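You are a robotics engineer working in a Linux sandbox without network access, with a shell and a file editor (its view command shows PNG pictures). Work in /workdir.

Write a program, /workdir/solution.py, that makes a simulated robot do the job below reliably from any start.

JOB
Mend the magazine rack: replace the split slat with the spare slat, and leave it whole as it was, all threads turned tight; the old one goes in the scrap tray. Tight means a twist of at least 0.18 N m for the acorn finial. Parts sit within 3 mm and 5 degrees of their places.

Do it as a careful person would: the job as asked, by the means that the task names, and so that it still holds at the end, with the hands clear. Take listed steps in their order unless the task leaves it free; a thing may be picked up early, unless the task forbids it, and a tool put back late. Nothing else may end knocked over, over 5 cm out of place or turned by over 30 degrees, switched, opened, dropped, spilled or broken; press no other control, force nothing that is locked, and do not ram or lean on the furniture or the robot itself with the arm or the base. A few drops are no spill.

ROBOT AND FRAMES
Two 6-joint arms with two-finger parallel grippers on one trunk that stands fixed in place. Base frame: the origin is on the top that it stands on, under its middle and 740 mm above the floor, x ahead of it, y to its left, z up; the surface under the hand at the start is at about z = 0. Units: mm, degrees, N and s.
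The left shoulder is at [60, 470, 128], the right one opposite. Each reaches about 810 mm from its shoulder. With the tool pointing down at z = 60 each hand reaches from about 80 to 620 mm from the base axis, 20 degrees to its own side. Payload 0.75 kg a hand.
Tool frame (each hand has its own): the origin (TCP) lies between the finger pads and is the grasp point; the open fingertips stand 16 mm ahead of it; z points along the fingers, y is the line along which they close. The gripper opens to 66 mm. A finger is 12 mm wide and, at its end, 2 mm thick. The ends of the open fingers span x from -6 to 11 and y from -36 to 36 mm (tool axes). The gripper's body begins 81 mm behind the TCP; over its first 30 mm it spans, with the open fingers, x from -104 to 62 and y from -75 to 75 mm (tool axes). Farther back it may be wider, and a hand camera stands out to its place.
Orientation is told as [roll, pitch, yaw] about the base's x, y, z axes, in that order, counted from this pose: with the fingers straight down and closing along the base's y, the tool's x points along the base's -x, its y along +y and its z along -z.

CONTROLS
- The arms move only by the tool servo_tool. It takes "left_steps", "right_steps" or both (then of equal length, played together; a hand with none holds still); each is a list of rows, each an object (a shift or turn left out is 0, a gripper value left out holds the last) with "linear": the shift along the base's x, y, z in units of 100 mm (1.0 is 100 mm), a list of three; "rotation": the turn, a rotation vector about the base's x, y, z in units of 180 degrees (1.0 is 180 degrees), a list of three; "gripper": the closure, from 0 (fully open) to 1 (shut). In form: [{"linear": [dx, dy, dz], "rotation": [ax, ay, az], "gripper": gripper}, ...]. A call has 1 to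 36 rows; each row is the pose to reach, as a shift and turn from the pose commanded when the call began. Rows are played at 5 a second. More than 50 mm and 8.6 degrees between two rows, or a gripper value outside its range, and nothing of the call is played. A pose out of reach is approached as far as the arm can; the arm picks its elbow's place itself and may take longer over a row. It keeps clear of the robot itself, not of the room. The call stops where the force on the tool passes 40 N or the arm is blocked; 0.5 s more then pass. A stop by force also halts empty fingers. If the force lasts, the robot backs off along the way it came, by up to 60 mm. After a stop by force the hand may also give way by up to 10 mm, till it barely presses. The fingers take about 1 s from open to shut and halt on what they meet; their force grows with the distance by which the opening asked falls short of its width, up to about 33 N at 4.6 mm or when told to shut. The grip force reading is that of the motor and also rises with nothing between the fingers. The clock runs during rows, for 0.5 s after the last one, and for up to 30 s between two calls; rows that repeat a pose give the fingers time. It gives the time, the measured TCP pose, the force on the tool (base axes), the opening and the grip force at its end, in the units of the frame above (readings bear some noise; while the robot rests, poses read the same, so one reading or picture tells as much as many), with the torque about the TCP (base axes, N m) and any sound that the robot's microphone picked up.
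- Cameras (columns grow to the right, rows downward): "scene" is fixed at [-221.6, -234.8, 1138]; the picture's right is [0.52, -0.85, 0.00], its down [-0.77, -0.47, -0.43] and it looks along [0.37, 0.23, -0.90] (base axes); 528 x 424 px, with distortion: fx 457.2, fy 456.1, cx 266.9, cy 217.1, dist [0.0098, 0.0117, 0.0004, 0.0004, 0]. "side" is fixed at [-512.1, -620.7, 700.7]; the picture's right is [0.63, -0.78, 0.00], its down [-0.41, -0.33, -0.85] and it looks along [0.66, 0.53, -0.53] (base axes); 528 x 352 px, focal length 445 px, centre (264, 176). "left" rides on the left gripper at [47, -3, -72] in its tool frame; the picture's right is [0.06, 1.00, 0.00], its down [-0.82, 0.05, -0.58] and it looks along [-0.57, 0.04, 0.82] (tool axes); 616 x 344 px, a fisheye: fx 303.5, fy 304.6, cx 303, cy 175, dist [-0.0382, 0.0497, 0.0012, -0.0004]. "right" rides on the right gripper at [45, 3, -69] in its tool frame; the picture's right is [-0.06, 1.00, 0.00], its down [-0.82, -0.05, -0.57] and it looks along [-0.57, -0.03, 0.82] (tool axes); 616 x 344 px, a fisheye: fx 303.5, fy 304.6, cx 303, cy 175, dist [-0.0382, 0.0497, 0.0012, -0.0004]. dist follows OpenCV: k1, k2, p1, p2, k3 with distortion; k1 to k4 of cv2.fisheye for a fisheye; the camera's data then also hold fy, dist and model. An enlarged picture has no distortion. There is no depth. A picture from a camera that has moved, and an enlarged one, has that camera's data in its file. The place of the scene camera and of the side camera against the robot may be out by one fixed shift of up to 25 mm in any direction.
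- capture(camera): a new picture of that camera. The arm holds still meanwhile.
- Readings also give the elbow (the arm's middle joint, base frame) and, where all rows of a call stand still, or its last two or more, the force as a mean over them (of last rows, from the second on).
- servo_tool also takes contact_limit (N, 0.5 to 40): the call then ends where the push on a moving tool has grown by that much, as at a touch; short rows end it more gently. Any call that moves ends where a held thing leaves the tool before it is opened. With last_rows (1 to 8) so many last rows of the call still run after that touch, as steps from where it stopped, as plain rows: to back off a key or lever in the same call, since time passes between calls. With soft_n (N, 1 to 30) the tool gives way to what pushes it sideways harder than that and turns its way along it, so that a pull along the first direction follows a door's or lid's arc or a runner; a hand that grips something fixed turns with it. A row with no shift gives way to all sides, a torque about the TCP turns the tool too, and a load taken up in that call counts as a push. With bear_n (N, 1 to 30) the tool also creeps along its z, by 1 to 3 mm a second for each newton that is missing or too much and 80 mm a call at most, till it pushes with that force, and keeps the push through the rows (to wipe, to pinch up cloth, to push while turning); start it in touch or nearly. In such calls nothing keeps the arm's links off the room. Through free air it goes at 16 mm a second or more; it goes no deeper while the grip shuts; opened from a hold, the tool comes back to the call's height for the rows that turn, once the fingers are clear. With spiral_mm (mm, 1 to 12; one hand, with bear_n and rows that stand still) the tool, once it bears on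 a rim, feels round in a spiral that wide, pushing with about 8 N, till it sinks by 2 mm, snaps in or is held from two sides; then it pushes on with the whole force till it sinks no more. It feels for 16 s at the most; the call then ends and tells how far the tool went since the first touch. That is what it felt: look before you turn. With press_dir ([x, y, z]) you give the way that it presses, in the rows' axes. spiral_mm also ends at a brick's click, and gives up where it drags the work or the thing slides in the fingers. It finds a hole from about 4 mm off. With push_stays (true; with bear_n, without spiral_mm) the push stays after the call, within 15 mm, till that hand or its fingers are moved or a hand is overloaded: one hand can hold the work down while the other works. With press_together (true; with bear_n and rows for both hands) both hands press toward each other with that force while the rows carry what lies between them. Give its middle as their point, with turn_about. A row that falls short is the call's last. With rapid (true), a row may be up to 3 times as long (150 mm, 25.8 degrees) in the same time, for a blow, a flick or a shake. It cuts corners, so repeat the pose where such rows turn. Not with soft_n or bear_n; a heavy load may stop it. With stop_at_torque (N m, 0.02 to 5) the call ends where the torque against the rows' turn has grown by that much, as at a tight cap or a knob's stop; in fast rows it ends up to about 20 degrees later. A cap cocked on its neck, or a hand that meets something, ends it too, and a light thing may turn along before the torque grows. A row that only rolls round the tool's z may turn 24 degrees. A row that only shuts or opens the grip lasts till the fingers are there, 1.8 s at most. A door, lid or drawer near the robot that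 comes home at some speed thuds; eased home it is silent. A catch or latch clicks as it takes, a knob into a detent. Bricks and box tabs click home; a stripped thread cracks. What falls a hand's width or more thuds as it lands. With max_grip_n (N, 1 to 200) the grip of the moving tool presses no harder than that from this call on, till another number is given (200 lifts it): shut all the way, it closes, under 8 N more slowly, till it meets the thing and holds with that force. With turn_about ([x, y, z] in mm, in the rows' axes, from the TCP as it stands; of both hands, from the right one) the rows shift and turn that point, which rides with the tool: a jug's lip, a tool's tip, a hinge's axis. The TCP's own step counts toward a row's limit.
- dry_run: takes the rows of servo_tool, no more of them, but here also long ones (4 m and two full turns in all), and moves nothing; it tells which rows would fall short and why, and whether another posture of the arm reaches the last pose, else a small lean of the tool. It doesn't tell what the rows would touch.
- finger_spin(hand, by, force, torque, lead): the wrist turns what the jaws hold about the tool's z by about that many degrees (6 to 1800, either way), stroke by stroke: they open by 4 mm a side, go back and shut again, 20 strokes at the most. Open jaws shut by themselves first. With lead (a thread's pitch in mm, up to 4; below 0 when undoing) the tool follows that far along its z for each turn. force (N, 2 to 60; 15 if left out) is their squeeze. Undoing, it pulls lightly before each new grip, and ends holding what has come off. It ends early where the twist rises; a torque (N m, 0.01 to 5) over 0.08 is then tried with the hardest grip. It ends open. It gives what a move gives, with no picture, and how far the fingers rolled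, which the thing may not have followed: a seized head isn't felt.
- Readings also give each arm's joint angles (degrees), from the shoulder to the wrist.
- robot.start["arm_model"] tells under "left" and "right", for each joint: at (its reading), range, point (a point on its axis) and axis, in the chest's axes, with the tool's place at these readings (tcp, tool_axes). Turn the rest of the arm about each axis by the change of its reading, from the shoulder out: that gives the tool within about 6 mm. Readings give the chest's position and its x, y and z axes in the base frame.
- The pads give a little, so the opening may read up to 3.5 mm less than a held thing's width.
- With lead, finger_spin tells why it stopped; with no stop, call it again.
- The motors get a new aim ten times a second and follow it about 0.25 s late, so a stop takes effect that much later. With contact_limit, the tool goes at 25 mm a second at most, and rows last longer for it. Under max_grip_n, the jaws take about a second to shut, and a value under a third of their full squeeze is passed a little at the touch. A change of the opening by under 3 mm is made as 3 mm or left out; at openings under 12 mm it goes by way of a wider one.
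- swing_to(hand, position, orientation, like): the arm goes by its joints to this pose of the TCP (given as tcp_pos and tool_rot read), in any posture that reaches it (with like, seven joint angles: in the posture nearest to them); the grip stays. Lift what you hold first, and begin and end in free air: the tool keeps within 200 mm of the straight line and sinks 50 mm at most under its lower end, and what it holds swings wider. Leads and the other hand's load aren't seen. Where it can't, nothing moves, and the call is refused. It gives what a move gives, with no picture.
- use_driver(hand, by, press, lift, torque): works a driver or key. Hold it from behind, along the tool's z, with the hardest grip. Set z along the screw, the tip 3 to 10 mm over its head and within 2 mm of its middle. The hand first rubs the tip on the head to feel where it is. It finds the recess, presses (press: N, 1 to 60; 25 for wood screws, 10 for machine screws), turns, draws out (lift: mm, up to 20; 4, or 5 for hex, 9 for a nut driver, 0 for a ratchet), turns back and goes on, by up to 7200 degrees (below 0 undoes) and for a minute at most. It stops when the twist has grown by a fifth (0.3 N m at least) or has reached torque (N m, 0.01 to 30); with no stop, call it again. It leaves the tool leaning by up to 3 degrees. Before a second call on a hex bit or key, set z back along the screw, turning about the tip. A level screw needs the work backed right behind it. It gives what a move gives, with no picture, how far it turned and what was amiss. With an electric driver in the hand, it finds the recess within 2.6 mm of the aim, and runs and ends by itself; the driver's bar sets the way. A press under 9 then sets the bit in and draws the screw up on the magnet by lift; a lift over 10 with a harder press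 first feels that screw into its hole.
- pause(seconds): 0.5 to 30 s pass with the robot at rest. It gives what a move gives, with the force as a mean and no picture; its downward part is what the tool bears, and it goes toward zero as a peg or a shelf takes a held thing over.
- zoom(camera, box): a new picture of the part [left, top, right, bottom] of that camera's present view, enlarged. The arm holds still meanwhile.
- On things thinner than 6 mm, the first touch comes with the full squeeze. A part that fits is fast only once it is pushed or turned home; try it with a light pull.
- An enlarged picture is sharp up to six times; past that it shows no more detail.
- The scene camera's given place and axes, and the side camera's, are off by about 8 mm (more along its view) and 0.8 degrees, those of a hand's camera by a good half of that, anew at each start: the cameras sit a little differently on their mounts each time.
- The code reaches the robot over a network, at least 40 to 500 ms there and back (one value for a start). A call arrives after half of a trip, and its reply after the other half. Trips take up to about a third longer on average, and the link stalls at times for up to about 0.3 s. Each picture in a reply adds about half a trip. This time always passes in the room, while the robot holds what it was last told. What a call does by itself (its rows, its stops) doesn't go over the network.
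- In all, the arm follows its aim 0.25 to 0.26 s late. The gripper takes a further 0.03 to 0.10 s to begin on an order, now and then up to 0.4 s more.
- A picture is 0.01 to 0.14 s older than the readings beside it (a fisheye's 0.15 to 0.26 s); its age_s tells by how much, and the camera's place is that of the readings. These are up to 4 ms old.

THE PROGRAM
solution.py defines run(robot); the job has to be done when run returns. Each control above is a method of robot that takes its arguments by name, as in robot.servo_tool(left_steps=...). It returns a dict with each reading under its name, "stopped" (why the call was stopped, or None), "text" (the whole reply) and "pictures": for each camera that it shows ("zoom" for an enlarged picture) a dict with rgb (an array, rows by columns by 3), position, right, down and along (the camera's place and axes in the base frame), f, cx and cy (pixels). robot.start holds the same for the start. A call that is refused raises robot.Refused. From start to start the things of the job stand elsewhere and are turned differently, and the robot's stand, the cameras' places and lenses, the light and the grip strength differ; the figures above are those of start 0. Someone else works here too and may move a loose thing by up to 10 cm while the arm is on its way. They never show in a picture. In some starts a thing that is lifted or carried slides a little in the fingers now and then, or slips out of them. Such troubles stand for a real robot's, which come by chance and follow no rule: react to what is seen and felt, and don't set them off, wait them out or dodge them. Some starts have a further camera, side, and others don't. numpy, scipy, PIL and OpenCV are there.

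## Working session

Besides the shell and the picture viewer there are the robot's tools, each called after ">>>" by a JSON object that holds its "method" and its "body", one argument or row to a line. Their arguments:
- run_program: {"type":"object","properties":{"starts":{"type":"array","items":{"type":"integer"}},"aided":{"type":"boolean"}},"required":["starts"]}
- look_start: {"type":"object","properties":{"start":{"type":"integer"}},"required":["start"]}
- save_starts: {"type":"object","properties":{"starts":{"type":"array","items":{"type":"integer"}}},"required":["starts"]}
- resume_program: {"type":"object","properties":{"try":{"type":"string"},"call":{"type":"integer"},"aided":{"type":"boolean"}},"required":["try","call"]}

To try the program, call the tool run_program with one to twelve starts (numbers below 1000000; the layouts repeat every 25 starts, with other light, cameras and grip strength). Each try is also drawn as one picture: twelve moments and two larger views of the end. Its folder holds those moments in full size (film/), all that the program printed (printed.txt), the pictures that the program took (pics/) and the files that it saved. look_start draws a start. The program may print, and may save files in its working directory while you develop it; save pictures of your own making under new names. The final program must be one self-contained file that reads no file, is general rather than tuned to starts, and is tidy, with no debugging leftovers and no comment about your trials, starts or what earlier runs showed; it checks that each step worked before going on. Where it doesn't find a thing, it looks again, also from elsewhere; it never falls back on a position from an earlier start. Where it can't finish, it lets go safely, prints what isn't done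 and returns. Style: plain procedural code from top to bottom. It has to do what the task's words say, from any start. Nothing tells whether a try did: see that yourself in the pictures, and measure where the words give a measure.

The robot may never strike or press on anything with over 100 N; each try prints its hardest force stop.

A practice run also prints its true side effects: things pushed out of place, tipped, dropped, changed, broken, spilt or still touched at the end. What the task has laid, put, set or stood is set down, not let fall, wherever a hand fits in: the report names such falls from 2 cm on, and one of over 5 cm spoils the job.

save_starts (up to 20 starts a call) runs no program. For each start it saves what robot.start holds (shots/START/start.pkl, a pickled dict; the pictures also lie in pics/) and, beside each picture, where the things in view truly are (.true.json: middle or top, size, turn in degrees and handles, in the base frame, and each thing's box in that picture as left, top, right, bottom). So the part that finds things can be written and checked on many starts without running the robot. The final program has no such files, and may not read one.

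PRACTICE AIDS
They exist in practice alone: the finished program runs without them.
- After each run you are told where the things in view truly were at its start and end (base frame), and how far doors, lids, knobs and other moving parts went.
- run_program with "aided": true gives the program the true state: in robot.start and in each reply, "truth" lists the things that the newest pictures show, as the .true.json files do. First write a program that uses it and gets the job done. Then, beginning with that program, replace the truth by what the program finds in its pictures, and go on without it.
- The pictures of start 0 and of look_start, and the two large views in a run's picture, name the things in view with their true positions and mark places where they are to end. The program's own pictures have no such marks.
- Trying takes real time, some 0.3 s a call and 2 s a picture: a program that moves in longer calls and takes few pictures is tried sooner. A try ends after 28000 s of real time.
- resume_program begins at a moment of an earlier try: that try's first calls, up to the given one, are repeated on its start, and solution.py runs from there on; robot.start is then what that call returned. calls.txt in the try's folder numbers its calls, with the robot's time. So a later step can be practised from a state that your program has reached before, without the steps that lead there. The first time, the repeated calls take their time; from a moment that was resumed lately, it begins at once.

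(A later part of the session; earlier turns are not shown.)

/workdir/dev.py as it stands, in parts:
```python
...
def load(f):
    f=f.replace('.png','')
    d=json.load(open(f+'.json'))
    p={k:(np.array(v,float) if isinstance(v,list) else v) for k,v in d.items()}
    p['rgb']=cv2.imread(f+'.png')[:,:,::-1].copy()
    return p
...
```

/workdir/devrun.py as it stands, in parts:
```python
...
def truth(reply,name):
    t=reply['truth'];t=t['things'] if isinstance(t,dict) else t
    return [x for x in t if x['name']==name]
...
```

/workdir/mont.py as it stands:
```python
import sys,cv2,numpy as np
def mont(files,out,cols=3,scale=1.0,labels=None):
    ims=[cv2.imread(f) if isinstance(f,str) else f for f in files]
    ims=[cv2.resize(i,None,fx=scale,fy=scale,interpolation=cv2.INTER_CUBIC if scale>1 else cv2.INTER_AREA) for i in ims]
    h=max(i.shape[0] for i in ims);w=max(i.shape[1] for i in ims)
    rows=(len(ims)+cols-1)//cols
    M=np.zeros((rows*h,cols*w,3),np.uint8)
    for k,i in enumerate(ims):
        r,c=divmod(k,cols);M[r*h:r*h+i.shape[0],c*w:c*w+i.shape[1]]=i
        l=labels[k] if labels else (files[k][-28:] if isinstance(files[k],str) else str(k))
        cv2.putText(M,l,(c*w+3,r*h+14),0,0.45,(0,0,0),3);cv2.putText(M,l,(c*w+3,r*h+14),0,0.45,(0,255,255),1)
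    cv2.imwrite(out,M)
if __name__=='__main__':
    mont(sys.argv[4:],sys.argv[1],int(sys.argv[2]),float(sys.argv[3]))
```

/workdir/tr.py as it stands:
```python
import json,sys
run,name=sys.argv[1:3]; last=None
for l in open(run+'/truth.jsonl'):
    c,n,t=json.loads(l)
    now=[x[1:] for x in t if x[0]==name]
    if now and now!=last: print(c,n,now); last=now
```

```bash
cd /workdir && grep -n "REGRIP\|GAP\|see " runs/026_start2/log.txt | head -24 | cut -c1-250; ls runs/026_start2/*.jpg | head -3; python3 mont.py v/m.png 2 1 runs/026_start2/fit00{2,3,4,5}.jpg
```

```text
5:  see 001 left camera f303 rack share 0.53 n 206 step [ 3.4   1.44 -0.32  0.   -0.13  0.  ] sur 3.2 sd [0.34 0.27 0.31 0.07 0.1  0.08] 
10:  see 002 left camera f303 rack share 0.51 n 96 step [ 2.91  2.88 -1.43  0.21 -0.14 -0.01] sur 2.7 sd [0.46 0.43 0.47 0.15 0.13 0.12] 
11:REGRIP [ 1.75 -0.49 -2.71] [-8.51 -6.93 -2.76] [-9.52 -6.88 -2.06] [195.1  132.12 236.29] [197.41 123.28 236.23] [199.02 122.86 236.91] 23.9 [-0.6, -0.9, 142.2]
12:  see 003 left camera f303 rack share 0.29 n 57 step [-2.24  0.49 -0.55  0.03 -0.02  0.03] sur 3.2 sd [0.45 0.54 0.52 0.17 0.12 0.13] REJECTED
13:REGRIP [-16.    -3.23  -2.01] [ -8.35 -11.34  -2.21] [-9.17 -9.88 -2.3 ] [190.3  118.45 237.08] [195.47 119.91 236.85] [197.   120.62 236.75] 23.8 [-0.2, -0.8, 142.3]
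14:  see 004 left camera f303 rack share 0.19 n 35 step [ 1.22 -1.36 -0.16 -0.04  0.02 -0.03] sur 2.5 sd [0.62 0.58 0.65 0.18 0.16 0.14] REJECTED
15:REGRIP [-15.06  -3.78  -1.79] [ -8.21 -11.07  -2.02] [ -8.77 -10.42  -2.11] [189.94 119.43 237.25] [195.47 120.21 237.06] [196.27 120.4  236.96] 23.6 [-0.1, -0.8, 141.9]
19:  see 005 left camera f303 rack share 0.28 n 111 step [-0.14 -1.88  1.27 -0.24  0.01  0.06] sur 2.1 sd [0.41 0.65 0.45 0.1  0.11 0.11] REJECTED
20:  see 006 left camera f303 leaflet share 0.37 n 2 step [-0.   -0.13  0.19 -0.02 -0.01 -0.  ] sur 0.1 sd [1.44 1.4  1.4  0.17 0.17 0.24] REJECTED
21:  see 007 left camera f303 left finial share 0.09 n 1 step [-6.83  1.19 -0.01  0.    0.    0.02] sur 0.6 sd [2.76 4.42 0.68 0.18 0.18 0.3 ] REJECTED
23:  see 008 left camera f303 left finial share 0.03 n 0 step [ 0.48 -2.74  0.   -0.   -0.   -0.  ] sur 0.2 sd [3.85 4.54 0.74 0.18 0.18 0.3 ] REJECTED
26:  see 009 left camera f303 rack share 0.29 n 103 step [-0.67 -3.86  2.09 -0.43  0.11  0.14] sur 4.0 sd [0.4  0.52 0.41 0.12 0.11 0.11] REJECTED
27:  see 010 left camera f303 leaflet share 0.81 n 8 step [ 0.6   0.05  0.09 -0.   -0.03  0.04] sur 0.4 sd [0.88 1.56 1.42 0.2  0.18 0.25] 
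29:  see 011 left camera f303 rack share 0.13 n 21 step [ 0.04 -1.31  0.72 -0.1   0.02 -0.01] sur 1.1 sd [0.72 0.93 0.97 0.16 0.14 0.15] REJECTED
30:  see 012 left camera f303 leaflet share 0.00 n 0 step [0. 0. 0. 0. 0. 0.] sur 0.0 sd [1.86 1.59 1.92 0.21 0.19 0.26] REJECTED
31:  see 013 left camera f303 left finial share 0.05 n 1 step [ 3.43 -1.77  0.   -0.   -0.   -0.01] sur 0.3 sd [4.   2.96 0.81 0.21 0.2  0.3 ] REJECTED
34:  see 014 left camera f303 rack share 0.33 n 120 step [-0.6  -4.26  1.94 -0.22  0.21  0.25] sur 4.0 sd [0.35 0.51 0.49 0.13 0.11 0.1 ] REJECTED
35:  see 015 left camera f303 leaflet share 0.00 n 0 step [0. 0. 0. 0. 0. 0.] sur 0.0 sd [1.65 1.62 1.62 0.22 0.2  0.26] REJECTED
36:  see 016 left camera f303 left finial share 0.04 n 1 step [ 1.15  0.18 -0.    0.   -0.   -0.  ] sur 0.1 sd [3.09 4.13 0.79 0.22 0.21 0.3 ] REJECTED
39:  see 017 left camera f303 rack share 0.35 n 67 step [ 0.86  0.76 -0.83  0.09  0.04  0.12] sur 1.1 sd [0.42 1.06 1.08 0.16 0.15 0.12] REJECTED
40:  see 018 left camera f303 leaflet share 0.00 n 0 step [0. 0. 0. 0. 0. 0.] sur 0.0 sd [2.18 1.64 2.32 0.21 0.23 0.27] REJECTED
41:  see 019 left camera f303 left finial share 0.01 n 0 step [ 3.11 -0.06  0.01 -0.   -0.   -0.01] sur 0.3 sd [ 4.55 10.24  1.01  0.21  0.23  0.3 ] REJECTED
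43:  see 020 left camera f303 left finial share 0.12 n 4 step [-13.86   3.79  -0.37  -0.     0.04   0.07] sur 1.2 sd [2.83 3.45 1.57 0.21 0.23 0.29] REJECTED
46:  see 021 left camera f303 rack share 0.23 n 17 step [-1.66  0.3  -0.36  0.04  0.15 -0.01] sur 1.4 sd [0.8  0.91 0.73 0.19 0.2  0.16] REJECTED
runs/026_start2/fit001.jpg
runs/026_start2/fit002.jpg
runs/026_start2/fit003.jpg
```

View /workdir/v/m.png

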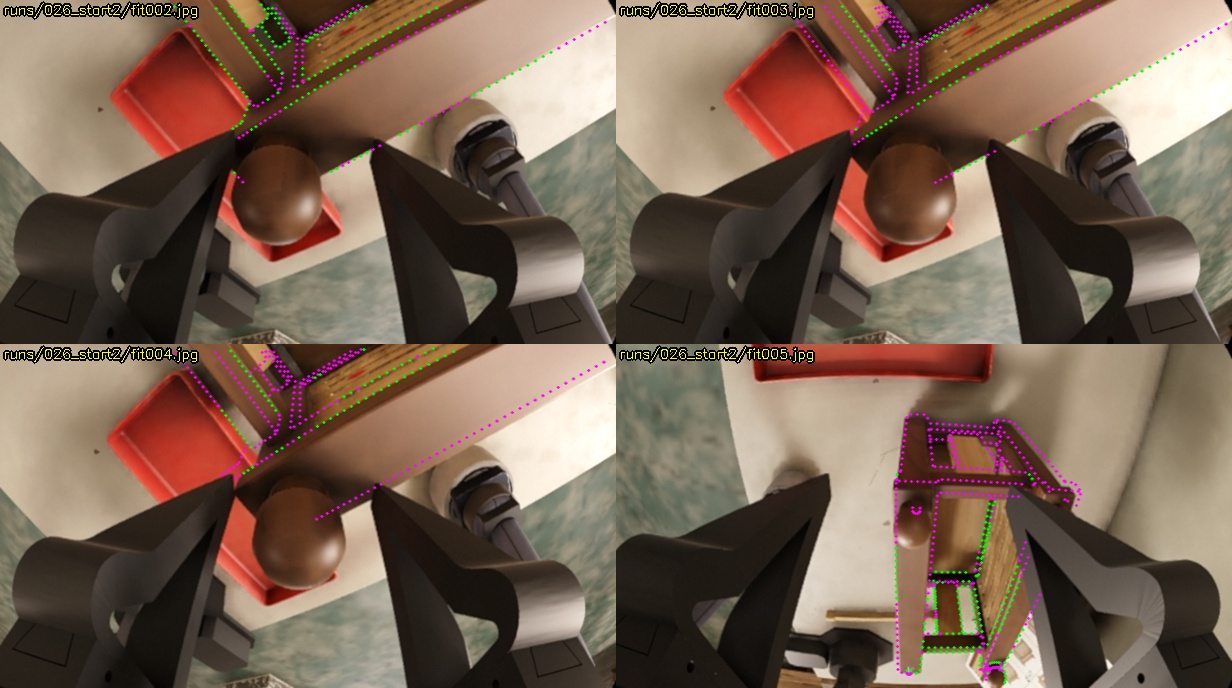

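```bash
cd /workdir && python3 - <<'E'
import pickle,numpy as np,devrun
G=devrun.G
w=pickle.load(open('runs/025_start2/step03.pkl','rb'))
m=w['models']['left']
for k in m: print(k,np.array(m[k]))
for r in ['025_start%d'%i for i in range(8)]:
    w=pickle.load(open('runs/%s/step03.pkl'%r,'rb'))
    for h in ('left','right'):
        print(r,h,w['frames'][h+' joints'],G['offset'](np.eye(4),w['frames'][h+' tool']),w['lag'][h].round(2).tolist(),w['sure'][h])
E
grep -h "^mv" runs/025_start2/log.txt | sed -n 25,45p | cut -c1-200
```

```text
at [  0.11 -16.25   0.    80.52  -0.14 116.36  -0.17]
range [[-175.  175.]
 [-104.   70.]
 [   0.    0.]
 [   2.  178.]
 [-175.  175.]
 [-105.  126.]
 [-175.  175.]]
point [[ 60.  470.  -48. ]
 [ 60.  470.    0. ]
 [ 60.  470.    0. ]
 [ 33.2 470.1 304.7]
 [213.4 469.7 391.6]
 [303.4 469.5 435. ]
 [302.3 469.8 330.2]]
axis [[ 0.    0.   -1.  ]
 [ 0.    1.    0.  ]
 [ 0.    0.    0.  ]
 [ 0.    1.    0.  ]
 [-0.9   0.   -0.43]
 [ 0.    1.    0.  ]
 [ 0.01 -0.    1.  ]]
slides [False False False False False False False]
tcp [301.4 470.  235.3]
tool_axes [[-1.    0.    0.01]
 [ 0.    1.    0.  ]
 [-0.01  0.   -1.  ]]
025_start0 left [-0.07 -0.17  0.39  0.41  0.06 -1.28] [ 0.19  0.06 -0.11  0.18  0.08  0.02] [[0.05, 1.92, 0.65, 0.25, 0.32, 0.23], [-0.05, 0.01, -0.08, -0.24, -0.21, -0.25]] True
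025_start0 right [-1.29 -0.21  0.41  4.3   1.66 -4.8 ] [ 0.07  0.39  0.25 -0.1  -0.08 -0.04] [[0.05, 1.22, 0.75, 0.21, 0.13, 0.13], [-0.05, 0.12, 0.07, -0.25, -0.04, -0.18]] True
025_start1 left [-1.77 -0.15 -0.27  7.17  1.81 -1.16] [ 0.67 -0.11  0.25  0.09 -0.01  0.01] [[0.05, 1.8, 0.6, 0.25, 0.3, 0.21], [-0.05, 0.0, -0.01, -0.26, -0.35, -0.3]] True
025_start1 right [-0.21  0.05  0.32 -0.7   0.44 -1.05] [ 0.74  0.   -0.15 -0.12  0.16 -0.01] [[0.05, 1.36, 0.75, 0.12, 0.27, 0.07], [-0.05, 0.09, 0.13, -0.12, -0.15, -0.19]] True
025_start2 left [ 0.12  0.29 -0.64 -0.03 -0.61  2.21] [ 4.09  0.85 -2.53 -0.08 -0.18 -0.01] [[0.05, 1.92, 0.9, 0.25, 0.38, 0.15], [-0.05, -0.14, -0.03, -0.26, -0.62, -0.34]] True
025_start2 right [-0.24  0.24  0.68  2.16 -2.56  0.78] [ 1.58 -0.04 -0.23 -0.11  0.11  0.  ] [[0.05, 1.45, 0.72, 0.25, 0.3, 0.23], [-0.05, 0.08, 0.02, -0.28, -0.14, -0.21]] True
025_start3 left [-0.04  0.08 -1.01 -0.33  2.   -0.41] [0.87 0.08 0.09 0.18 0.06 0.  ] [[0.05, 1.75, 0.9, 0.25, 0.14, 0.38], [-0.05, -0.04, 0.24, -0.36, -0.44, -0.27]] True
025_start3 right [ 0.13 -0.29  0.6   0.64  0.63 -0.82] [ 1.16  0.25 -0.14 -0.12  0.14 -0.01] [[0.05, 1.43, 0.75, 0.14, 0.19, 0.13], [-0.05, 0.12, 0.03, -0.23, -0.3, -0.13]] True
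025_start4 left [ 1.85  0.33 -0.9  -6.02 -0.53 -1.29] [ 0.99  0.03 -0.09  0.26  0.02  0.01] [[0.05, 1.8, 0.6, 0.25, 0.33, 0.36], [-0.05, 0.0, -0.09, -0.36, -0.35, -0.3]] True
025_start4 right [-0.32  0.55  0.62  0.83 -0.1   3.68] [ 1.12 -0.05 -0.24 -0.06  0.18  0.03] [[0.1, 1.29, 1.01, 0.25, 0.27, 0.29], [-0.05, 0.15, -0.04, -0.28, -0.28, -0.26]] True
025_start5 left [ 0.98  0.2  -0.29 -2.7  -1.45 -0.96] [ 0.97 -0.32  0.02  0.06  0.03  0.01] [[0.05, 1.8, 0.6, 0.25, 0.29, 0.19], [-0.05, 0.0, 0.02, -0.23, -0.35, -0.3]] True
025_start5 right [-0.97 -0.47  0.32  2.65  1.19 -4.66] [ 0.17  0.   -0.18 -0.18  0.18 -0.05] [[0.03, 1.25, 0.87, 0.14, 0.35, 0.12], [-0.05, -0.01, 0.06, -0.21, -0.32, -0.25]] True
025_start6 left [ 0.01  0.13  0.19  0.17 -0.45  2.92] [ 0.69 -0.25 -0.05  0.1   0.05 -0.03] [[0.05, 1.85, 0.74, 0.25, 0.3, 0.21], [-0.05, 0.07, 0.08, -0.27, -0.31, -0.22]] True
025_start6 right [-0.05 -0.34 -0.06  0.63 -3.43  1.68] [ 0.5   0.01  0.14 -0.2   0.13  0.02] [[0.05, 1.33, 0.77, 0.16, 0.32, 0.31], [-0.05, 0.12, -0.12, -0.22, -0.12, -0.18]] True
025_start7 left [-0.44 -0.26  0.23  1.05 -0.98 -2.2 ] [ 0.6  -0.19 -0.36  0.1   0.07  0.02] [[0.05, 1.93, 0.9, 0.25, 0.35, 0.26], [-0.05, 0.1, -0.14, -0.25, -0.39, -0.24]] True
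025_start7 right [-0.69 -0.32  0.17  2.46 -0.75  0.5 ] [ 1.08 -0.29 -0.13 -0.16  0.09  0.  ] [[0.05, 1.34, 0.96, 0.24, 0.16, 0.17], [-0.05, 0.19, -0.03, -0.25, -0.18, -0.13]] True
mv 94 l [320.9   9.6 206.3] err [-15.7  -7.3  -0.7] [-0.   0.8 -1.3] dq [ 1.6 -0.   0.2  0.6  0.2  0.4] F [-11.3, 11.0, 0.0] o 29.1  
mv 96 l [335.9  15.4 206.3] err [-16.6  -8.7  -0.9] [-0.   0.6 -1.5] dq [ 1.8 -0.1  0.3  0.4  0.   0.4] F [-11.3, 9.0, 0.0] o 29.0  
mv 97 l [319.4   6.8 205.3] err [1.3 0.8 0.1] [ 0.1 -0.1  0.2] dq [-0.1  0.  -0.  -0.2  0.1  0.1] F [-6.7, 10.2, 1.0] o 29.0  
mv 100 l [320.9   7.4 260.3] err [-0.4  0.8 -5.6] [0.5 0.2 0. ] dq [ 0.  -0.5  1.9 -0.1 -0.9 -0.1] F [-9.6, 15.1, -9.3] o 55.0  
mv 106 l [254.7 209.9 250.1] err [-1.9  1.   4.8] [-0.5 -0.7 -0.1] dq [ 0.1 -0.9  0.  -0.   0.   0. ] F [6.4, -5.1, 3.0] o 66.0  
mv 111 r [ 193.5 -141.   281.9] err [-1.2 -1.   3.3] [ 0.5 -0.1  0.3] dq [ 0.1 -0.5 -0.   0.1 -0.  -0.2] F [5.6, 9.6, 6.4] o 50.0  
mv 112 r [ 193.5 -141.   281.9] err [ 0.5 -0.1 -1.1] [-0.3 -0.  -0. ] dq [-0.   0.1  0.  -0.1  0.   0. ] F [-0.5, 0.9, 4.6] o 50.0  
mv 114 r [ 193.9 -140.7  237. ] err [ 0.2 -0.3  2.6] [ 0.3 -0.2  0.2] dq [-0.  -0.3 -0.1 -0.1  0.1 -0.2] F [3.6, 9.0, 5.0] o 50.0  
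mv 115 r [ 193.9 -140.7  237. ] err [-0.1 -0.2 -1.7] [-0.  -0.  -0.3] dq [ 0.  -0.1  0.4 -0.  -0.3  0.3] F [0.0, 0.4, 4.1] o 50.0  
mv 116 r [ 193.9 -140.7  237. ] err [-1.  -1.  -1.9] [-0.4  0.3  0.2] dq [ 0.   0.   0.3  0.1  0.1 -0.2] F [-3.7, -7.5, -4.4] o 50.0  
mv 117 r [ 193.9 -140.7  237. ] err [0.7 0.6 0.2] [ 0.1 -0.  -0.1] dq [-0.1  0.1 -0.2  0.  -0.   0. ] F [-1.6, -2.7, -3.4] o 50.0  
mv 151 r [ 196.  -139.1  239.3] err [-0.9 -0.7 -1.7] [-0.3  0.4 -0.3] dq [-0.   0.1  0.2  0.2  0.1  0.2] F [-3.3, -8.2, -4.9] o 50.4  
mv 152 r [ 196.  -139.1  239.3] err [ 0.6  1.1 -0.3] [ 0.2 -0.1  0.1] dq [-0.   0.1 -0.1  0.  -0.2 -0.1] F [0.6, 2.0, -2.8] o 50.4  
mv 186 r [ 196.3 -137.9  242.2] err [-1.1  0.4 -0.9] [-0.3  0.3  0.4] dq [ 0.1  0.3 -0.1  0.2  0.3 -0.3] F [-3.6, -8.1, -5.2] o 50.3  
mv 187 r [ 196.3 -137.9  242.2] err [ 1.3 -0.2  0.3] [ 0.1 -0.1 -0. ] dq [-0.2  0.  -0.1 -0.  -0.  -0.2] F [3.8, 8.7, 3.4] o 50.3  
mv 220 r [ 196.8 -139.1  242.9] err [-0.6  0.4 -1.4] [-0.4  0.2 -0.2] dq [ 0.1  0.3 -0.1  0.1  0.2  0.3] F [-3.5, -7.7, -6.5] o 50.5  
mv 221 r [ 196.8 -139.1  242.9] err [-0.2 -0.2  0.4] [ 0.1  0.  -0.2] dq [ 0.  -0.1  0.   0.  -0.   0.2] F [3.1, 7.4, 1.9] o 50.5  
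mv 225 r [ 197.2 -139.   275.3] err [-0.3 -0.5 -0.6] [-0.1  0.  -0. ] dq [ 0.  -0.1  0.2 -0.  -0.   0. ] F [-3.3, -8.7, -6.1] o 26.3  
mv 231 r [ 296.  -347.7   97.6] err [ 0.8 -0.1  1.2] [-0.  -0.5 -0. ] dq [ 0.1 -0.3  0.  -0.3 -0.2  0.2] F [0.4, -0.4, 3.9] o 26.3  
mv 233 r [ 296.  -348.2   41.8] err [0.2 0.6 1.4] [-0.1 -0.2 -0. ] dq [ 0.2 -0.2 -0.1 -0.2  0.2  0.4] F [1.0, 0.6, 4.6] o 26.3  
mv 235 r [ 296.  -348.2   24.3] err [0.9 1.7 3.6] [ 0.3 -0.5 -0.1] dq [ 0.2 -0.6 -0.2  0.1  0.2  0.2] F [-5.6, -2.8, 17.4] o 26.3  
```

```bash
cd /workdir && grep "see " runs/025_start2/log.txt | head -42 | cut -c1-170; for i in 0 1 3 4 5 6 7; do grep "camera f303 left share\|camera f303 right share" runs/025_start$i/log.txt | awk '{printf "%s:%s:%s ", $3,$8,$NF=="REJECTED"?"R":"ok"}'; echo; done
```

```text
  see 001 scene camera f510 rack share 0.62 n 301 step [  9.36   3.16 -21.16   0.21   0.09   0.22] sur 1.3 sd [0.82 0.97 2.26 0.35 0.16 0.2 ] 
  see 002 scene camera f510 rack share 0.61 n 209 step [ 0.13  0.02 -0.28  0.03 -0.01  0.02] sur 0.2 sd [0.68 0.89 1.73 0.29 0.14 0.16] 
  see 003 scene camera f510 leaflet share 0.83 n 109 step [-0.72 -0.74  0.38 -0.03 -0.04 -0.65] sur 0.4 sd [1.28 0.86 1.89 0.26 0.18 0.29] 
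  see 004 left camera f303 left share 0.65 n 121 step [-6.29  1.65  0.67  0.04 -0.07 -0.07] sur 1.6 sd [0.12 0.21 0.53 0.25 0.3  0.45] 
  see 005 left camera f303 left share 0.59 n 108 step [-0.04  0.07  0.11  0.   -0.08 -0.04] sur 0.4 sd [0.1  0.16 0.38 0.2  0.24 0.32] REJECTED
  see 006 left camera f303 rack share 0.44 n 214 step [  0.67 -10.01  -9.6    0.72   0.41  -2.13] sur 2.4 sd [0.52 0.9  0.72 0.15 0.17 0.11] 
  see 007 left camera f303 left share 0.50 n 91 step [-0.09  0.05  0.08 -0.02 -0.05 -0.  ] sur 0.4 sd [0.11 0.2  0.48 0.23 0.25 0.42] REJECTED
  see 008 left camera f303 rack share 0.52 n 228 step [0.98 4.18 2.02 0.12 0.18 0.11] sur 2.7 sd [0.42 0.54 0.54 0.12 0.12 0.09] 
  see 009 left camera f303 left share 0.58 n 107 step [ 0.05  0.06 -0.1   0.02 -0.03 -0.01] sur 0.4 sd [0.11 0.18 0.44 0.21 0.24 0.39] REJECTED
  see 010 left camera f303 rack share 0.47 n 241 step [ 3.19 -3.29  1.44 -0.2  -0.03 -0.04] sur 2.6 sd [0.38 0.43 0.34 0.09 0.12 0.07] 
  see 011 left camera f303 left share 0.57 n 105 step [ 0.11  0.08  0.01 -0.03  0.   -0.  ] sur 0.5 sd [0.11 0.19 0.47 0.2  0.21 0.4 ] REJECTED
  see 012 left camera f303 rack share 0.53 n 163 step [ 4.24  0.62 -1.61  0.03 -0.24  0.18] sur 3.0 sd [0.42 0.46 0.49 0.1  0.13 0.09] 
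  see 013 right camera f303 right share 0.83 n 166 step [ 2.43 -3.99 -0.31  0.01 -0.04 -0.72] sur 2.0 sd [0.08 0.09 0.25 0.17 0.21 0.17] 
  see 014 right camera f303 right share 0.86 n 170 step [ 0.03  0.01  0.01 -0.07  0.01 -0.07] sur 0.5 sd [0.08 0.07 0.21 0.13 0.17 0.13] 
  see 015 right camera f303 rack share 0.52 n 250 step [ -0.39 -27.86 -13.84  -2.57   0.7    1.29] sur 1.9 sd [0.47 0.72 0.54 0.13 0.15 0.1 ] 
  see 016 right camera f303 right share 0.85 n 168 step [-0.01 -0.02  0.07  0.01 -0.03 -0.02] sur 0.3 sd [0.07 0.07 0.19 0.12 0.14 0.11] 
  see 017 right camera f303 rack share 0.58 n 258 step [ 0.07  1.13  1.47  0.19 -0.12 -0.04] sur 1.2 sd [0.4  0.51 0.46 0.11 0.11 0.09] 
  see 018 right camera f303 right share 0.85 n 168 step [ 0.    0.    0.03 -0.02 -0.   -0.02] sur 0.2 sd [0.07 0.07 0.18 0.11 0.13 0.1 ] 
  see 019 right camera f303 rack share 0.55 n 268 step [ 1.88 -0.46 -0.39 -0.06 -0.05 -0.05] sur 1.2 sd [0.37 0.4  0.3  0.09 0.11 0.06] 
  see 020 right camera f303 right share 0.81 n 162 step [ 0.01  0.01 -0.03 -0.01  0.01 -0.03] sur 0.3 sd [0.07 0.07 0.18 0.1  0.12 0.1 ] 
  see 021 right camera f303 rack share 0.54 n 169 step [ 0.72 -0.03 -0.07  0.01 -0.06 -0.01] sur 0.5 sd [0.41 0.45 0.45 0.09 0.12 0.08] 
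  see 022 left camera f303 rack share 0.42 n 87 step [ 1.02  0.2  -0.89  0.03 -0.1   0.02] sur 0.7 sd [0.8  0.73 0.8  0.16 0.18 0.13] REJECTED
  see 023 left camera f303 leaflet share 0.00 n 0 step [0. 0. 0. 0. 0. 0.] sur 0.0 sd [2.83 2.19 2.82 0.28 0.29 0.34] REJECTED
  see 024 left camera f303 tray share 0.65 n 224 step [-4.19  6.87 -2.54  0.37 -0.05  0.14] sur 2.0 sd [0.26 0.39 0.71 0.19 0.27 0.15] 
  see 025 left camera f303 rack share 0.40 n 83 step [-0.32 -0.69  0.93 -0.09  0.05 -0.  ] sur 0.6 sd [0.78 0.7  0.77 0.16 0.16 0.13] REJECTED
  see 026 left camera f303 leaflet share 0.00 n 0 step [0. 0. 0. 0. 0. 0.] sur 0.0 sd [2.72 2.18 2.73 0.27 0.23 0.34] REJECTED
  see 027 left camera f303 spare slat share 0.11 n 9 step [ 6.36  1.37  0.23  0.01 -0.02 -0.57] sur 0.6 sd [ 3.16 10.45  1.97  0.24  0.26  1.66] REJECTED
  see 028 left camera f303 spare slat share 0.12 n 8 step [ 8.96 -3.29  0.31  0.   -0.04  0.18] sur 0.8 sd [2.89 5.18 1.89 0.23 0.26 2.12] REJECTED
  see 029 left camera f303 spare slat share 0.14 n 11 step [ 6.31  0.4   0.24  0.01 -0.02 -1.16] sur 0.7 sd [2.73 8.55 1.92 0.24 0.26 1.38] REJECTED
  see 030 left camera f303 spare slat share 0.23 n 11 step [ 9.5   0.05  0.35  0.   -0.04  0.19] sur 0.8 sd [ 2.72 10.19  1.86  0.24  0.26  1.58] REJECTED
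  see 031 right camera f303 rack share 0.64 n 199 step [ 0.23  0.94  0.42  0.01  0.   -0.06] sur 0.8 sd [0.5  0.5  0.57 0.12 0.12 0.1 ] 
  see 032 right camera f303 leaflet share 0.91 n 42 step [ 0.27  0.22  0.05  0.01 -0.02  0.05] sur 0.3 sd [0.63 1.03 0.91 0.17 0.16 0.24] 
  see 033 right camera f303 spare slat share 0.50 n 53 step [-0.32 -1.56 -0.05  0.    0.02  1.01] sur 0.4 sd [0.39 1.51 0.73 0.17 0.18 0.24] 
  see 034 right camera f303 rack share 0.59 n 283 step [-1.03 -0.93 -0.03 -0.01  0.23 -0.04] sur 1.4 sd [0.25 0.37 0.26 0.11 0.08 0.07] 
  see 035 left camera f303 rack share 0.51 n 144 step [-0.48 -0.71  1.19 -0.08  0.09 -0.08] sur 1.3 sd [0.33 0.43 0.19 0.11 0.1  0.08] 
  see 036 left camera f303 rack share 0.45 n 110 step [-0.22 -0.57  0.15 -0.    0.04  0.09] sur 0.9 sd [0.27 0.46 0.23 0.11 0.09 0.08] 
  see 037 left camera f303 rack share 0.44 n 80 step [-0.8   0.9   0.36  0.03  0.06  0.26] sur 1.2 sd [0.25 0.78 0.19 0.12 0.09 0.1 ] 
  see 038 left camera f303 rack share 0.45 n 82 step [-0.06  0.79 -0.    0.05  0.01 -0.03] sur 0.3 sd [0.3  0.95 0.19 0.15 0.1  0.1 ] 
  see 039 left camera f303 rack share 0.46 n 80 step [-0.35  0.05  0.18  0.07  0.06  0.05] sur 0.5 sd [0.29 0.91 0.18 0.15 0.1  0.1 ] 
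  see 040 left camera f303 rack share 0.51 n 139 step [ 1.36  0.01 -0.1   0.06  0.05  0.07] sur 1.1 sd [0.34 0.52 0.21 0.15 0.1  0.1 ] 
  see 041 right camera f303 rack share 0.66 n 265 step [ 1.07  0.54 -0.   -0.05 -0.12  0.15] sur 1.3 sd [0.34 0.27 0.33 0.08 0.1  0.06] 
  see 042 right camera f303 rack share 0.66 n 235 step [ 1.55  2.53  0.1  -0.05 -0.08  0.32] sur 1.9 sd [0.23 0.26 0.27 0.08 0.08 0.08] 
left:0.66:ok left:0.75:ok left:0.79:ok left:0.65:ok left:0.63:ok right:0.83:ok right:0.74:ok right:0.80:ok right:0.80:ok right:0.77:ok 
left:0.70:ok left:0.60:R left:0.77:ok left:0.58:R left:0.65:ok right:0.82:ok right:0.88:ok right:0.86:ok right:0.83:ok right:0.81:ok 
left:0.72:ok left:0.65:ok left:0.76:ok left:0.67:ok left:0.63:ok right:0.80:ok right:0.90:ok right:0.83:ok right:0.83:ok right:0.79:ok 
left:0.73:ok left:0.73:ok left:0.83:ok left:0.65:ok left:0.62:R right:0.83:ok right:0.89:ok right:0.86:ok right:0.86:ok right:0.84:ok 
left:0.67:ok left:0.60:R left:0.82:ok left:0.63:ok left:0.51:R right:0.88:ok right:0.81:ok right:0.81:ok right:0.80:ok right:0.76:ok 
left:0.72:ok left:0.72:ok left:0.76:ok left:0.56:R left:0.61:R right:0.85:ok right:0.86:ok right:0.82:ok right:0.79:ok right:0.77:ok 
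left:0.74:ok left:0.65:ok left:0.74:ok left:0.59:R left:0.61:R right:0.84:ok right:0.89:ok right:0.86:ok right:0.82:ok right:0.82:ok 
```

```bash
cd /workdir && python3 mont.py v/m.png 2 1 runs/025_start2/fit004.jpg runs/025_start2/fit013.jpg runs/025_start2/fit009.jpg runs/025_start0/fit004.jpg
```

```text
(no output)
```

View /workdir/v/m.png

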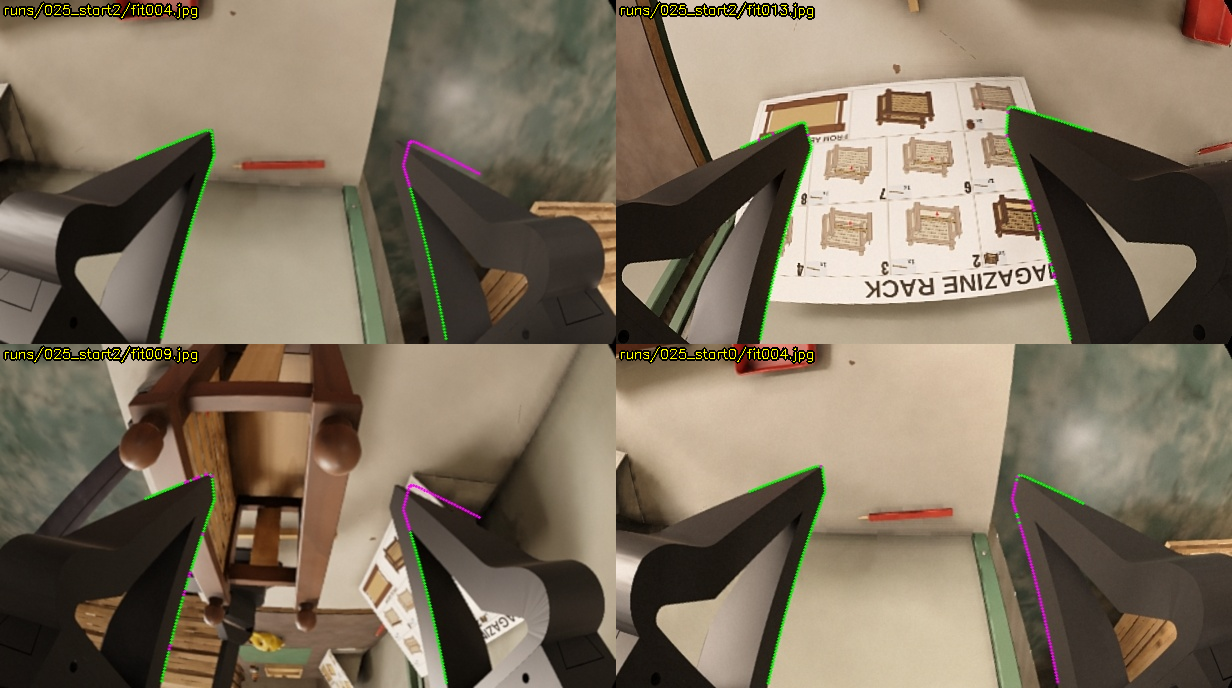

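```bash
cd /workdir
python3 - <<'E'
import json,re
for i in (0,1,3,4,5,6,7):
    r='runs/025_start%d'%i
    steps=[(int(m[1]),int(m[2])) for m in re.finditer(r'=== STEP (\d+) .* call (\d+)',open(r+'/log.txt').read())]
    tr={}
    for l in open(r+'/truth.jsonl'):
        c,n,t=json.loads(l)
        for x in t:
            if x[0]=='magazine rack': tr[c]=(x[1][0],x[1][1],x[2])
    out=[]
    for k,c in steps:
        cs=[q for q in tr if q<=c]
        if cs: out.append('%d:%d,%d,%d'%(k,*tr[max(cs)]))
    print(i,' '.join(out))
E
grep -n -B12 -A25 "slipped\|STOPPED" runs/025_start5/log.txt | cut -c1-200 | head -70; python3 tr.py runs/025_start5 "top rail" | tail -40 | head -40
```

```text
0 2:141,-50,-90 3:260,-4,-90 4:261,-2,-90 5:261,-4,-90 6:261,-4,-90 7:261,-4,-90 8:261,-4,-90 9:261,-4,-90 10:261,-4,-90 11:260,-4,-90 12:261,-5,-90 13:261,-10,-89 14:261,-11,-89 15:262,-15,-88 16:263,-16,-89 17:262,-17,-89
1 2:141,-50,-90 3:268,18,-90 4:268,21,-90 5:268,18,-90 6:267,18,-90 7:267,18,-90 8:267,18,-90 9:267,19,-90 10:267,19,-90 11:266,18,-90 12:267,16,-90 13:267,15,-89 14:267,13,-89 15:268,11,-89 16:269,9,-89 17:269,9,-89
3 2:141,-50,-90 3:263,-8,-89 4:265,-1,-89 5:263,-1,-88 6:263,-1,-88 7:263,-1,-88 8:262,-1,-88 9:262,-1,-88 10:262,-1,-88 11:262,1,-88 12:262,0,-88 13:262,-1,-88 14:262,-1,-88 15:262,-3,-88 16:261,-1,-88 17:257,-4,-88
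4 2:141,-100,-90 3:266,-23,-90 4:268,-19,-90 5:268,-17,-90 6:268,-17,-90 7:268,-17,-90 8:268,-17,-90 9:268,-17,-90 10:268,-17,-90 11:268,-17,-90 12:269,-20,-90 13:270,-23,-89 14:270,-25,-89 15:270,-27,-89 16:269,-26,-88 17:270,-24,-89
5 2:191,-100,-90 3:253,-28,-94 4:255,-24,-94 5:255,-25,-93 6:255,-25,-93 7:255,-25,-93 8:255,-25,-93 9:255,-25,-93 10:254,-25,-93 11:254,-25,-93 12:254,-28,-93 13:254,-30,-93 14:254,-31,-92 15:254,-33,-92 16:256,-36,-93 17:257,-35,-93
6 2:141,-50,-90 3:261,-15,-90 4:263,-11,-89 5:264,-13,-90 6:264,-13,-90 7:264,-13,-90 8:264,-13,-90 9:264,-13,-90 10:264,-13,-90 11:264,-12,-90 12:264,-14,-89 13:265,-17,-89 14:265,-18,-89 15:265,-19,-89 16:266,-23,-89 17:266,-23,-89
7 2:191,-50,-90 3:257,-17,-94 4:261,-12,-94 5:261,-15,-93 6:261,-15,-93 7:261,-15,-93 8:262,-16,-93 9:262,-16,-93 10:262,-15,-93 11:262,-16,-93 12:262,-17,-93 13:262,-18,-93 14:262,-20,-93 15:263,-23,-93 16:262,-22,-93 17:262,-24,-92
175-   at call 203
176-=== STEP 5 handle ('top rail',) call 203 clock 383.0
177-mv 388 r [ 250. -400.  340.] err [-2.2 -0.4  2.2] [ 0.3 -0.6 -0. ] dq [ 0.  -0.6 -0.   0.1  0.   0.1] F [1.6, 1.3, -5.4] o 65.9  
178-mv 400 l [193.7  -6.3 257. ] err [ 0.2  0.3 -3.1] [ 0.5  0.3 -0.2] dq [-0.1  0.3  0.1  0.2  0.2 -0.3] F [6.7, -17.1, 7.2] o 55.2  
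179-mv 401 l [193.7  -6.3 257. ] err [-0.1  0.5 -1.8] [ 0.4  0.2 -0.2] dq [-0.1  0.2  0.   0.1  0.2 -0.2] F [2.3, -5.8, -0.7] o 55.2  
180-  see 081 left camera f303 rack share 0.56 n 97 step [ 0.61  0.56 -0.09  0.08 -0.04 -0.1 ] sur 1.0 sd [0.38 0.56 0.39 0.11 0.11 0.13] 
181-mv 403 l [193.8  -6.3 217. ] err [-0.2  0.7 -2.5] [ 0.2 -0.  -0.1] dq [ 0.  -0.   0.5 -0.  -0.2 -0.1] F [2.5, -6.4, -1.0] o 55.2  
182-mv 404 l [193.8  -6.3 217. ] err [-0.   1.  -1.5] [ 0.2 -0.  -0.1] dq [-0.  -0.1  0.3 -0.  -0.1 -0.2] F [-1.3, 3.3, -6.1] o 55.2  
183-mv 405 l [193.8  -6.3 217. ] err [-0.3  0.8 -0.4] [0.1 0.2 0.3] dq [-0.  -0.1  0.2  0.1  0.   0.3] F [-0.3, 1.7, -3.5] o 55.2  
184-  see 082 left camera f303 rack share 0.63 n 88 step [ 0.14  0.19 -0.03  0.07 -0.05 -0.08] sur 0.8 sd [0.34 0.56 0.28 0.1  0.1  0.13] 
185-mv 409 l [193.   -6.4 259.8] err [ 0.1 -0.1 -3.8] [0.6 0.2 0.3] dq [ 0.   0.4  0.1 -0.   0.1  0.3] F [-5.7, 14.1, -8.1] o 31.3  
186-  see 083 left camera f303 rack share 0.62 n 72 step [0.3  0.1  0.01 0.   0.01 0.01] sur 0.2 sd [0.4  0.85 0.42 0.12 0.12 0.2 ] 
187:STOPPED call 217 stopped in row 26 (left hand): the held thing left the tool; the commanded pose is now the measured one
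188-mv 417 l [464.  251.9  93.1] err [ 0.7  1.1 -1. ] [0.1 0.1 0.1] dq [-0.1  0.2 -0.1 -0.   0.1  0. ] F [0.0, 1.2, -0.6] o 0.0 stopped in row 26 (left hand): the held thing left the tool; the command
189-mv 422 l [464.5 252.5 147.1] err [-0.8  1.  -3. ] [ 0.3  0.2 -0.3] dq [ 0.   0.1  0.3 -0.2 -0.1 -0.2] F [2.6, -1.4, -6.9] o 55.2  ?
190-mv 430 l [394.7 241.2 340. ] err [ 0.4  0.6 -0.5] [-0.3  0.1  0.2] dq [-0.2 -0.2  0.4  0.3 -0.3  0.1] F [5.9, -2.7, -0.3] o 65.9  ?
191-  see 084 left camera f303 rack share 0.69 n 6 step [ 1.02 -0.24 -0.05 -0.   -0.01  0.01] sur 0.6 sd [0.89 1.85 1.36 0.23 0.2  0.25] REJECTED
192-  see 085 left camera f303 leaflet share 0.79 n 33 step [ 2.42  0.29 -0.93  0.07 -0.16  0.05] sur 1.3 sd [1.23 1.24 1.83 0.21 0.2  0.29] 
193-  see 086 left camera f303 top rail share 0.84 n 113 step [-1.76  1.59 -0.36 -0.02  0.03  0.43] sur 0.5 sd [0.33 0.89 0.81 0.21 0.2  0.17] 
194-   place top rail [462.33 241.45] 2.417621775034755 0.0 0.9879933353513479
195-mv 439 l [461.8 253.4 108.5] err [-0.4 -0.5 -1.6] [-0.2  0.2 -0.2] dq [-0.   0.1  0.1  0.2 -0.1 -0.3] F [1.7, 0.3, 4.8] o 55.0  ?
196-  see 087 left camera f303 top rail share 0.60 n 43 step [-0.85  0.01 -0.48  0.02  0.02  0.26] sur 0.6 sd [0.18 1.83 0.76 0.19 0.2  0.2 ] 
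197-   there top rail 2.0
198-mv 441 l [461.  253.4  53.5] err [-0.1  0.3 -0.7] [ 0.2  0.1 -0.1] dq [ 0.   0.1 -0.1 -0.2  0.1  0.1] F [1.3, -0.2, 5.7] o 55.0  ?
199-  see 088 left camera f303 top rail share 0.62 n 52 step [ 0.23 -0.57 -0.39  0.03  0.02 -0.06] sur 0.6 sd [0.12 2.   0.51 0.18 0.19 0.13] 
200-   there top rail 0.0
201-mv 443 l [461.3 252.9  18.5] err [ 0.3 -0.5  1.1] [-0.   0.4  0.1] dq [-0.   0.1 -0.4  0.1  0.6  0.2] F [-0.1, 1.2, 10.0] o 54.6  ?
202-  see 089 left camera f303 top rail share 0.75 n 69 step [ 0.7  -3.79 -1.42 -0.05  0.08 -0.16] sur 2.5 sd [0.1  2.4  0.31 0.16 0.19 0.1 ] 
203-   there top rail 0.0
204-mv 447 l [463.1 253.1  60.4] err [-2.3  0.2 -4.7] [ 0.1  0.6 -0.1] dq [ 0.   0.3  0.4  0.2 -0.1 -0.2] F [0.2, -1.1, -9.2] o 31.3  ?
205-  see 090 left camera f303 top rail share 0.76 n 62 step [ 0.2  -2.67  0.98  0.47  0.21 -0.08] sur 1.2 sd [0.11 2.96 0.3  0.24 1.02 0.08] 
206-mv 452 l [463.9 258.1  89.7] err [-0.   1.2 -1.4] [ 0.1  0.2 -0.3] dq [-0.2  0.2 -0.   0.   0.2 -0.4] F [1.5, -0.1, 3.4] o 31.3  ?
207-  see 091 left camera f303 top rail share 0.69 n 56 step [ 0.17  0.28 -0.23  0.66  0.09  0.08] sur 0.8 sd [0.11 3.22 0.33 0.29 1.05 0.08] 
208-mv 454 l [463.8 258.   33.7] err [ 0.4 -0.6 -2.5] [ 0.   0.2 -0.1] dq [ 0.   0.4 -0.2  0.   0.  -0.1] F [2.2, -0.2, 3.2] o 31.3  ?
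209-mv 456 l [463.8 258.   16.2] err [ 1.3 -1.   3.9] [-0.3 -0.1  0.1] dq [-0.  -0.2 -0.4  0.1  0.5  0.2] F [-0.1, 2.3, 14.9] o 31.3  ?
210-mv 457 l [465.1 257.   20.1] err [ 0.1  0.  -0. ] [-0.1 -0.  -0. ] dq [-0.   0.   0.   0.1 -0.  -0.1] F [-5.7, 3.4, 7.9] o 31.3  ?
211-mv 461 l [468.2 257.9  75.5] err [-0.3 -0.2 -1.5] [ 0.4  0.2 -0.3] dq [ 0.1  0.3 -0.2 -0.3  0.2  0. ] F [4.9, -1.6, -5.3] o 55.2  ?
212-  see 092 left camera f303 top rail share 0.61 n 47 step [-0.15  2.7  -0.28  0.09 -0.01  0.19] sur 1.0 sd [0.14 1.85 0.56 0.18 0.19 0.15] 
--
695-mv 1002 l [202.2 107.1 240.2] err [-0.5 -0.7  0.2] [-0.1  0.2 -0. ] dq [ 0.   0.1 -0.2  0.2  0.1  0. ] F [4.5, -12.9, 4.2] o 50.2  
696-GAP 2.8522807802018506 2.9978649060232385
697-STROKE 4 -149.30343383932896 [0.26, 0.15, 0.01] None
698-STROKE 5 -149.59475025649743 [-0.06, 0.16, 0.01] None
699-STROKE 6 -149.5548397773836 [-0.05, 0.1, 0.04] None
700-  see 356 left camera f303 rack share 0.57 n 189 step [-1.26  1.26  0.47 -0.08  0.08  0.13] sur 1.5 sd [0.26 0.28 0.31 0.08 0.08 0.09] 
701-  see 357 right camera f303 rack share 0.58 n 288 step [-0.36 -0.58 -0.04 -0.04  0.04 -0.06] sur 1.0 sd [0.23 0.3  0.22 0.06 0.08 0.07] 
702-  see 358 right camera f303 left finial share 0.31 n 12 step [-0.05 -0.   -0.49 -0.02 -0.06  0.  ] sur 0.3 sd [0.44 0.45 0.71 1.   0.96 0.09] 
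703-  see 359 right camera f1893 rack share 0.51 n 88 step [-0.08  0.4   0.35  0.07  0.03  0.04] sur 1.2 sd [0.29 0.41 0.16 0.06 0.08 0.05] 
704-  see 360 right camera f1893 left finial share 0.45 n 40 step [-0.11  0.1   0.37 -0.29  0.15  0.  ] sur 0.7 sd [0.19 0.48 0.11 0.85 0.47 0.07] 
705-mv 1044 l [201.  108.4 237.5] err [ 0.4 -0.9  0.3] [ 0.  -0.1  0.3] dq [ 0.   0.2 -0.3 -0.1  0.1  0.3] F [-0.2, 1.0, 1.5] o 50.4  
706-GAP 0.5030044237289608 0.31925138372074
707:STOPPED call 611 stopped in row 16 (left hand): the torque grew by the amount asked; the commanded pose is now the measured one
708-STROKE 7 -12.950781512577503 [0.25, 0.35, -0.2] stopped in row 16 (left hand): the torque grew by the amount asked; the commanded pose is now the measured one
709-  see 361 left camera f303 rack share 0.58 n 180 step [ 0.76 -1.49  0.56 -0.09  0.05 -0.07] sur 1.4 sd [0.25 0.28 0.33 0.08 0.08 0.09] 
710-  see 362 right camera f303 rack share 0.58 n 286 step [-0.01 -0.55 -0.04 -0.04  0.02 -0.06] sur 0.9 sd [0.23 0.3  0.21 0.06 0.07 0.07] 
711-  see 363 right camera f303 left finial share 0.31 n 12 step [-0.05 -0.   -0.28 -0.03 -0.06  0.  ] sur 0.2 sd [0.44 0.45 0.71 1.   0.96 0.09] 
712-  see 364 right camera f1893 rack share 0.50 n 86 step [0.   0.41 0.34 0.07 0.03 0.03] sur 1.2 sd [0.28 0.4  0.16 0.06 0.08 0.05] 
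713-  see 365 right camera f1893 left finial share 0.47 n 42 step [-0.11  0.1   0.2  -0.28  0.07  0.  ] sur 0.5 sd [0.2  0.48 0.11 0.86 0.48 0.07] 
714-mv 1057 l [202.  107.1 237. ] err [-0.4  0.5 -1.5] [0.3 0.2 0.1] dq [-0.   0.1  0.2  0.1  0.1  0.1] F [-4.3, 9.8, -4.5] o 50.4  ?
715-mv 1059 l [202.  107.1 237. ] err [ 0.  -0.1 -0. ] [-0.   0.1 -0.1] dq [-0.   0.  -0.   0.1  0.  -0.1] F [1.2, -1.2, -2.0] o 50.4  
716-GAP -0.13358644153618643 -0.12493328037083984
717-TWISTS [0.26 0.26 0.29 0.35]
718-mv 1072 l [202.6 106.7 292.9] err [-0.  -0.7  0.5] [ 0.1  0.1 -0. ] dq [ 0.   0.3 -0.5  0.   0.3  0. ] F [-3.7, 8.5, -7.0] o 50.4  
719-SAVED step15 clock 1071.6
720-   at call 628
721-=== STEP 16 handle ('right finial',) call 628 clock 1071.6
722-mv 1078 r [ 201.5 -321.9  115. ] err [-0.1 -0.5 -1.1] [ 0.2  0.1 -0.4] dq [-0.3  0.   0.2  0.2 -0.3  0.1] F [1.1, -0.8, 5.3] o 49.8  
723-  see 366 right camera f303 right finial share 0.74 n 16 step [ 0.12 -0.05 -0.23  0.01  0.   -0.  ] sur 0.4 sd [0.31 0.37 0.61 0.18 0.18 0.21] 
724-   there right finial 0.0
725-mv 1080 r [ 201.6 -322.    60. ] err [-0.  -0.3 -0.8] [ 0.   0.2 -0. ] dq [-0.2  0.2  0.   0.2 -0.1 -0.3] F [0.2, 0.0, 4.7] o 49.8  
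499 276 [[[466.0, 242.0, 49.0], -90.0, 0]]
500 276 [[[190.0, -26.0, 249.0], -92.0, 1]]
501 276 [[[191.0, -24.0, 253.0], -93.0, 1]]
506 284 [[[192.0, -30.0, 237.0], -92.0, 0]]
507 284 [[[192.0, -31.0, 235.0], -92.0, 0]]
508 284 [[[192.0, -29.0, 233.0], -92.0, 1]]
509 284 [[[192.0, -30.0, 236.0], -92.0, 0]]
510 284 [[[191.0, -32.0, 239.0], -92.0, 1]]
515 292 [[[191.0, -30.0, 219.0], -92.0, 0]]
520 300 [[[192.0, -32.0, 204.0], -92.0, 1]]
524 304 [[[192.0, -32.0, 204.0], -92.0, 0]]
568 345 [[[194.0, -32.0, 204.0], -93.0, 0]]
577 350 [[[194.0, -33.0, 204.0], -93.0, 0]]
580 350 [[[195.0, -33.0, 204.0], -93.0, 0]]
581 350 [[[194.0, -33.0, 204.0], -93.0, 0]]
594 355 [[[194.0, -32.0, 204.0], -93.0, 0]]
598 355 [[[193.0, -32.0, 204.0], -93.0, 0]]
601 355 [[[194.0, -32.0, 204.0], -93.0, 0]]
602 355 [[[193.0, -31.0, 204.0], -93.0, 0]]
611 360 [[[194.0, -33.0, 204.0], -93.0, 0]]
649 381 [[[193.0, -33.0, 204.0], -93.0, 0]]
654 387 [[[193.0, -32.0, 204.0], -93.0, 0]]
663 392 [[[193.0, -33.0, 204.0], -93.0, 0]]
664 392 [[[194.0, -31.0, 204.0], -93.0, 0]]
672 392 [[[195.0, -31.0, 204.0], -93.0, 0]]
681 397 [[[194.0, -31.0, 204.0], -93.0, 0]]
685 397 [[[194.0, -32.0, 204.0], -93.0, 0]]
712 407 [[[195.0, -32.0, 204.0], -93.0, 0]]
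730 409 [[[194.0, -32.0, 204.0], -93.0, 0]]
732 410 [[[187.0, -39.0, 204.0], -95.0, 0]]
733 410 [[[176.0, -54.0, 204.0], -94.0, 0]]
734 410 [[[162.0, -66.0, 204.0], -92.0, 0]]
736 411 [[[155.0, -73.0, 204.0], -93.0, 0]]
737 411 [[[142.0, -88.0, 204.0], -92.0, 0]]
738 411 [[[128.0, -104.0, 204.0], -90.0, 0]]
740 412 [[[127.0, -104.0, 204.0], -90.0, 0]]
744 414 [[[128.0, -103.0, 204.0], -89.0, 0]]
746 415 [[[128.0, -102.0, 204.0], -89.0, 0]]
748 416 [[[127.0, -103.0, 204.0], -90.0, 0]]
750 417 [[[126.0, -104.0, 204.0], -90.0, 0]]
```

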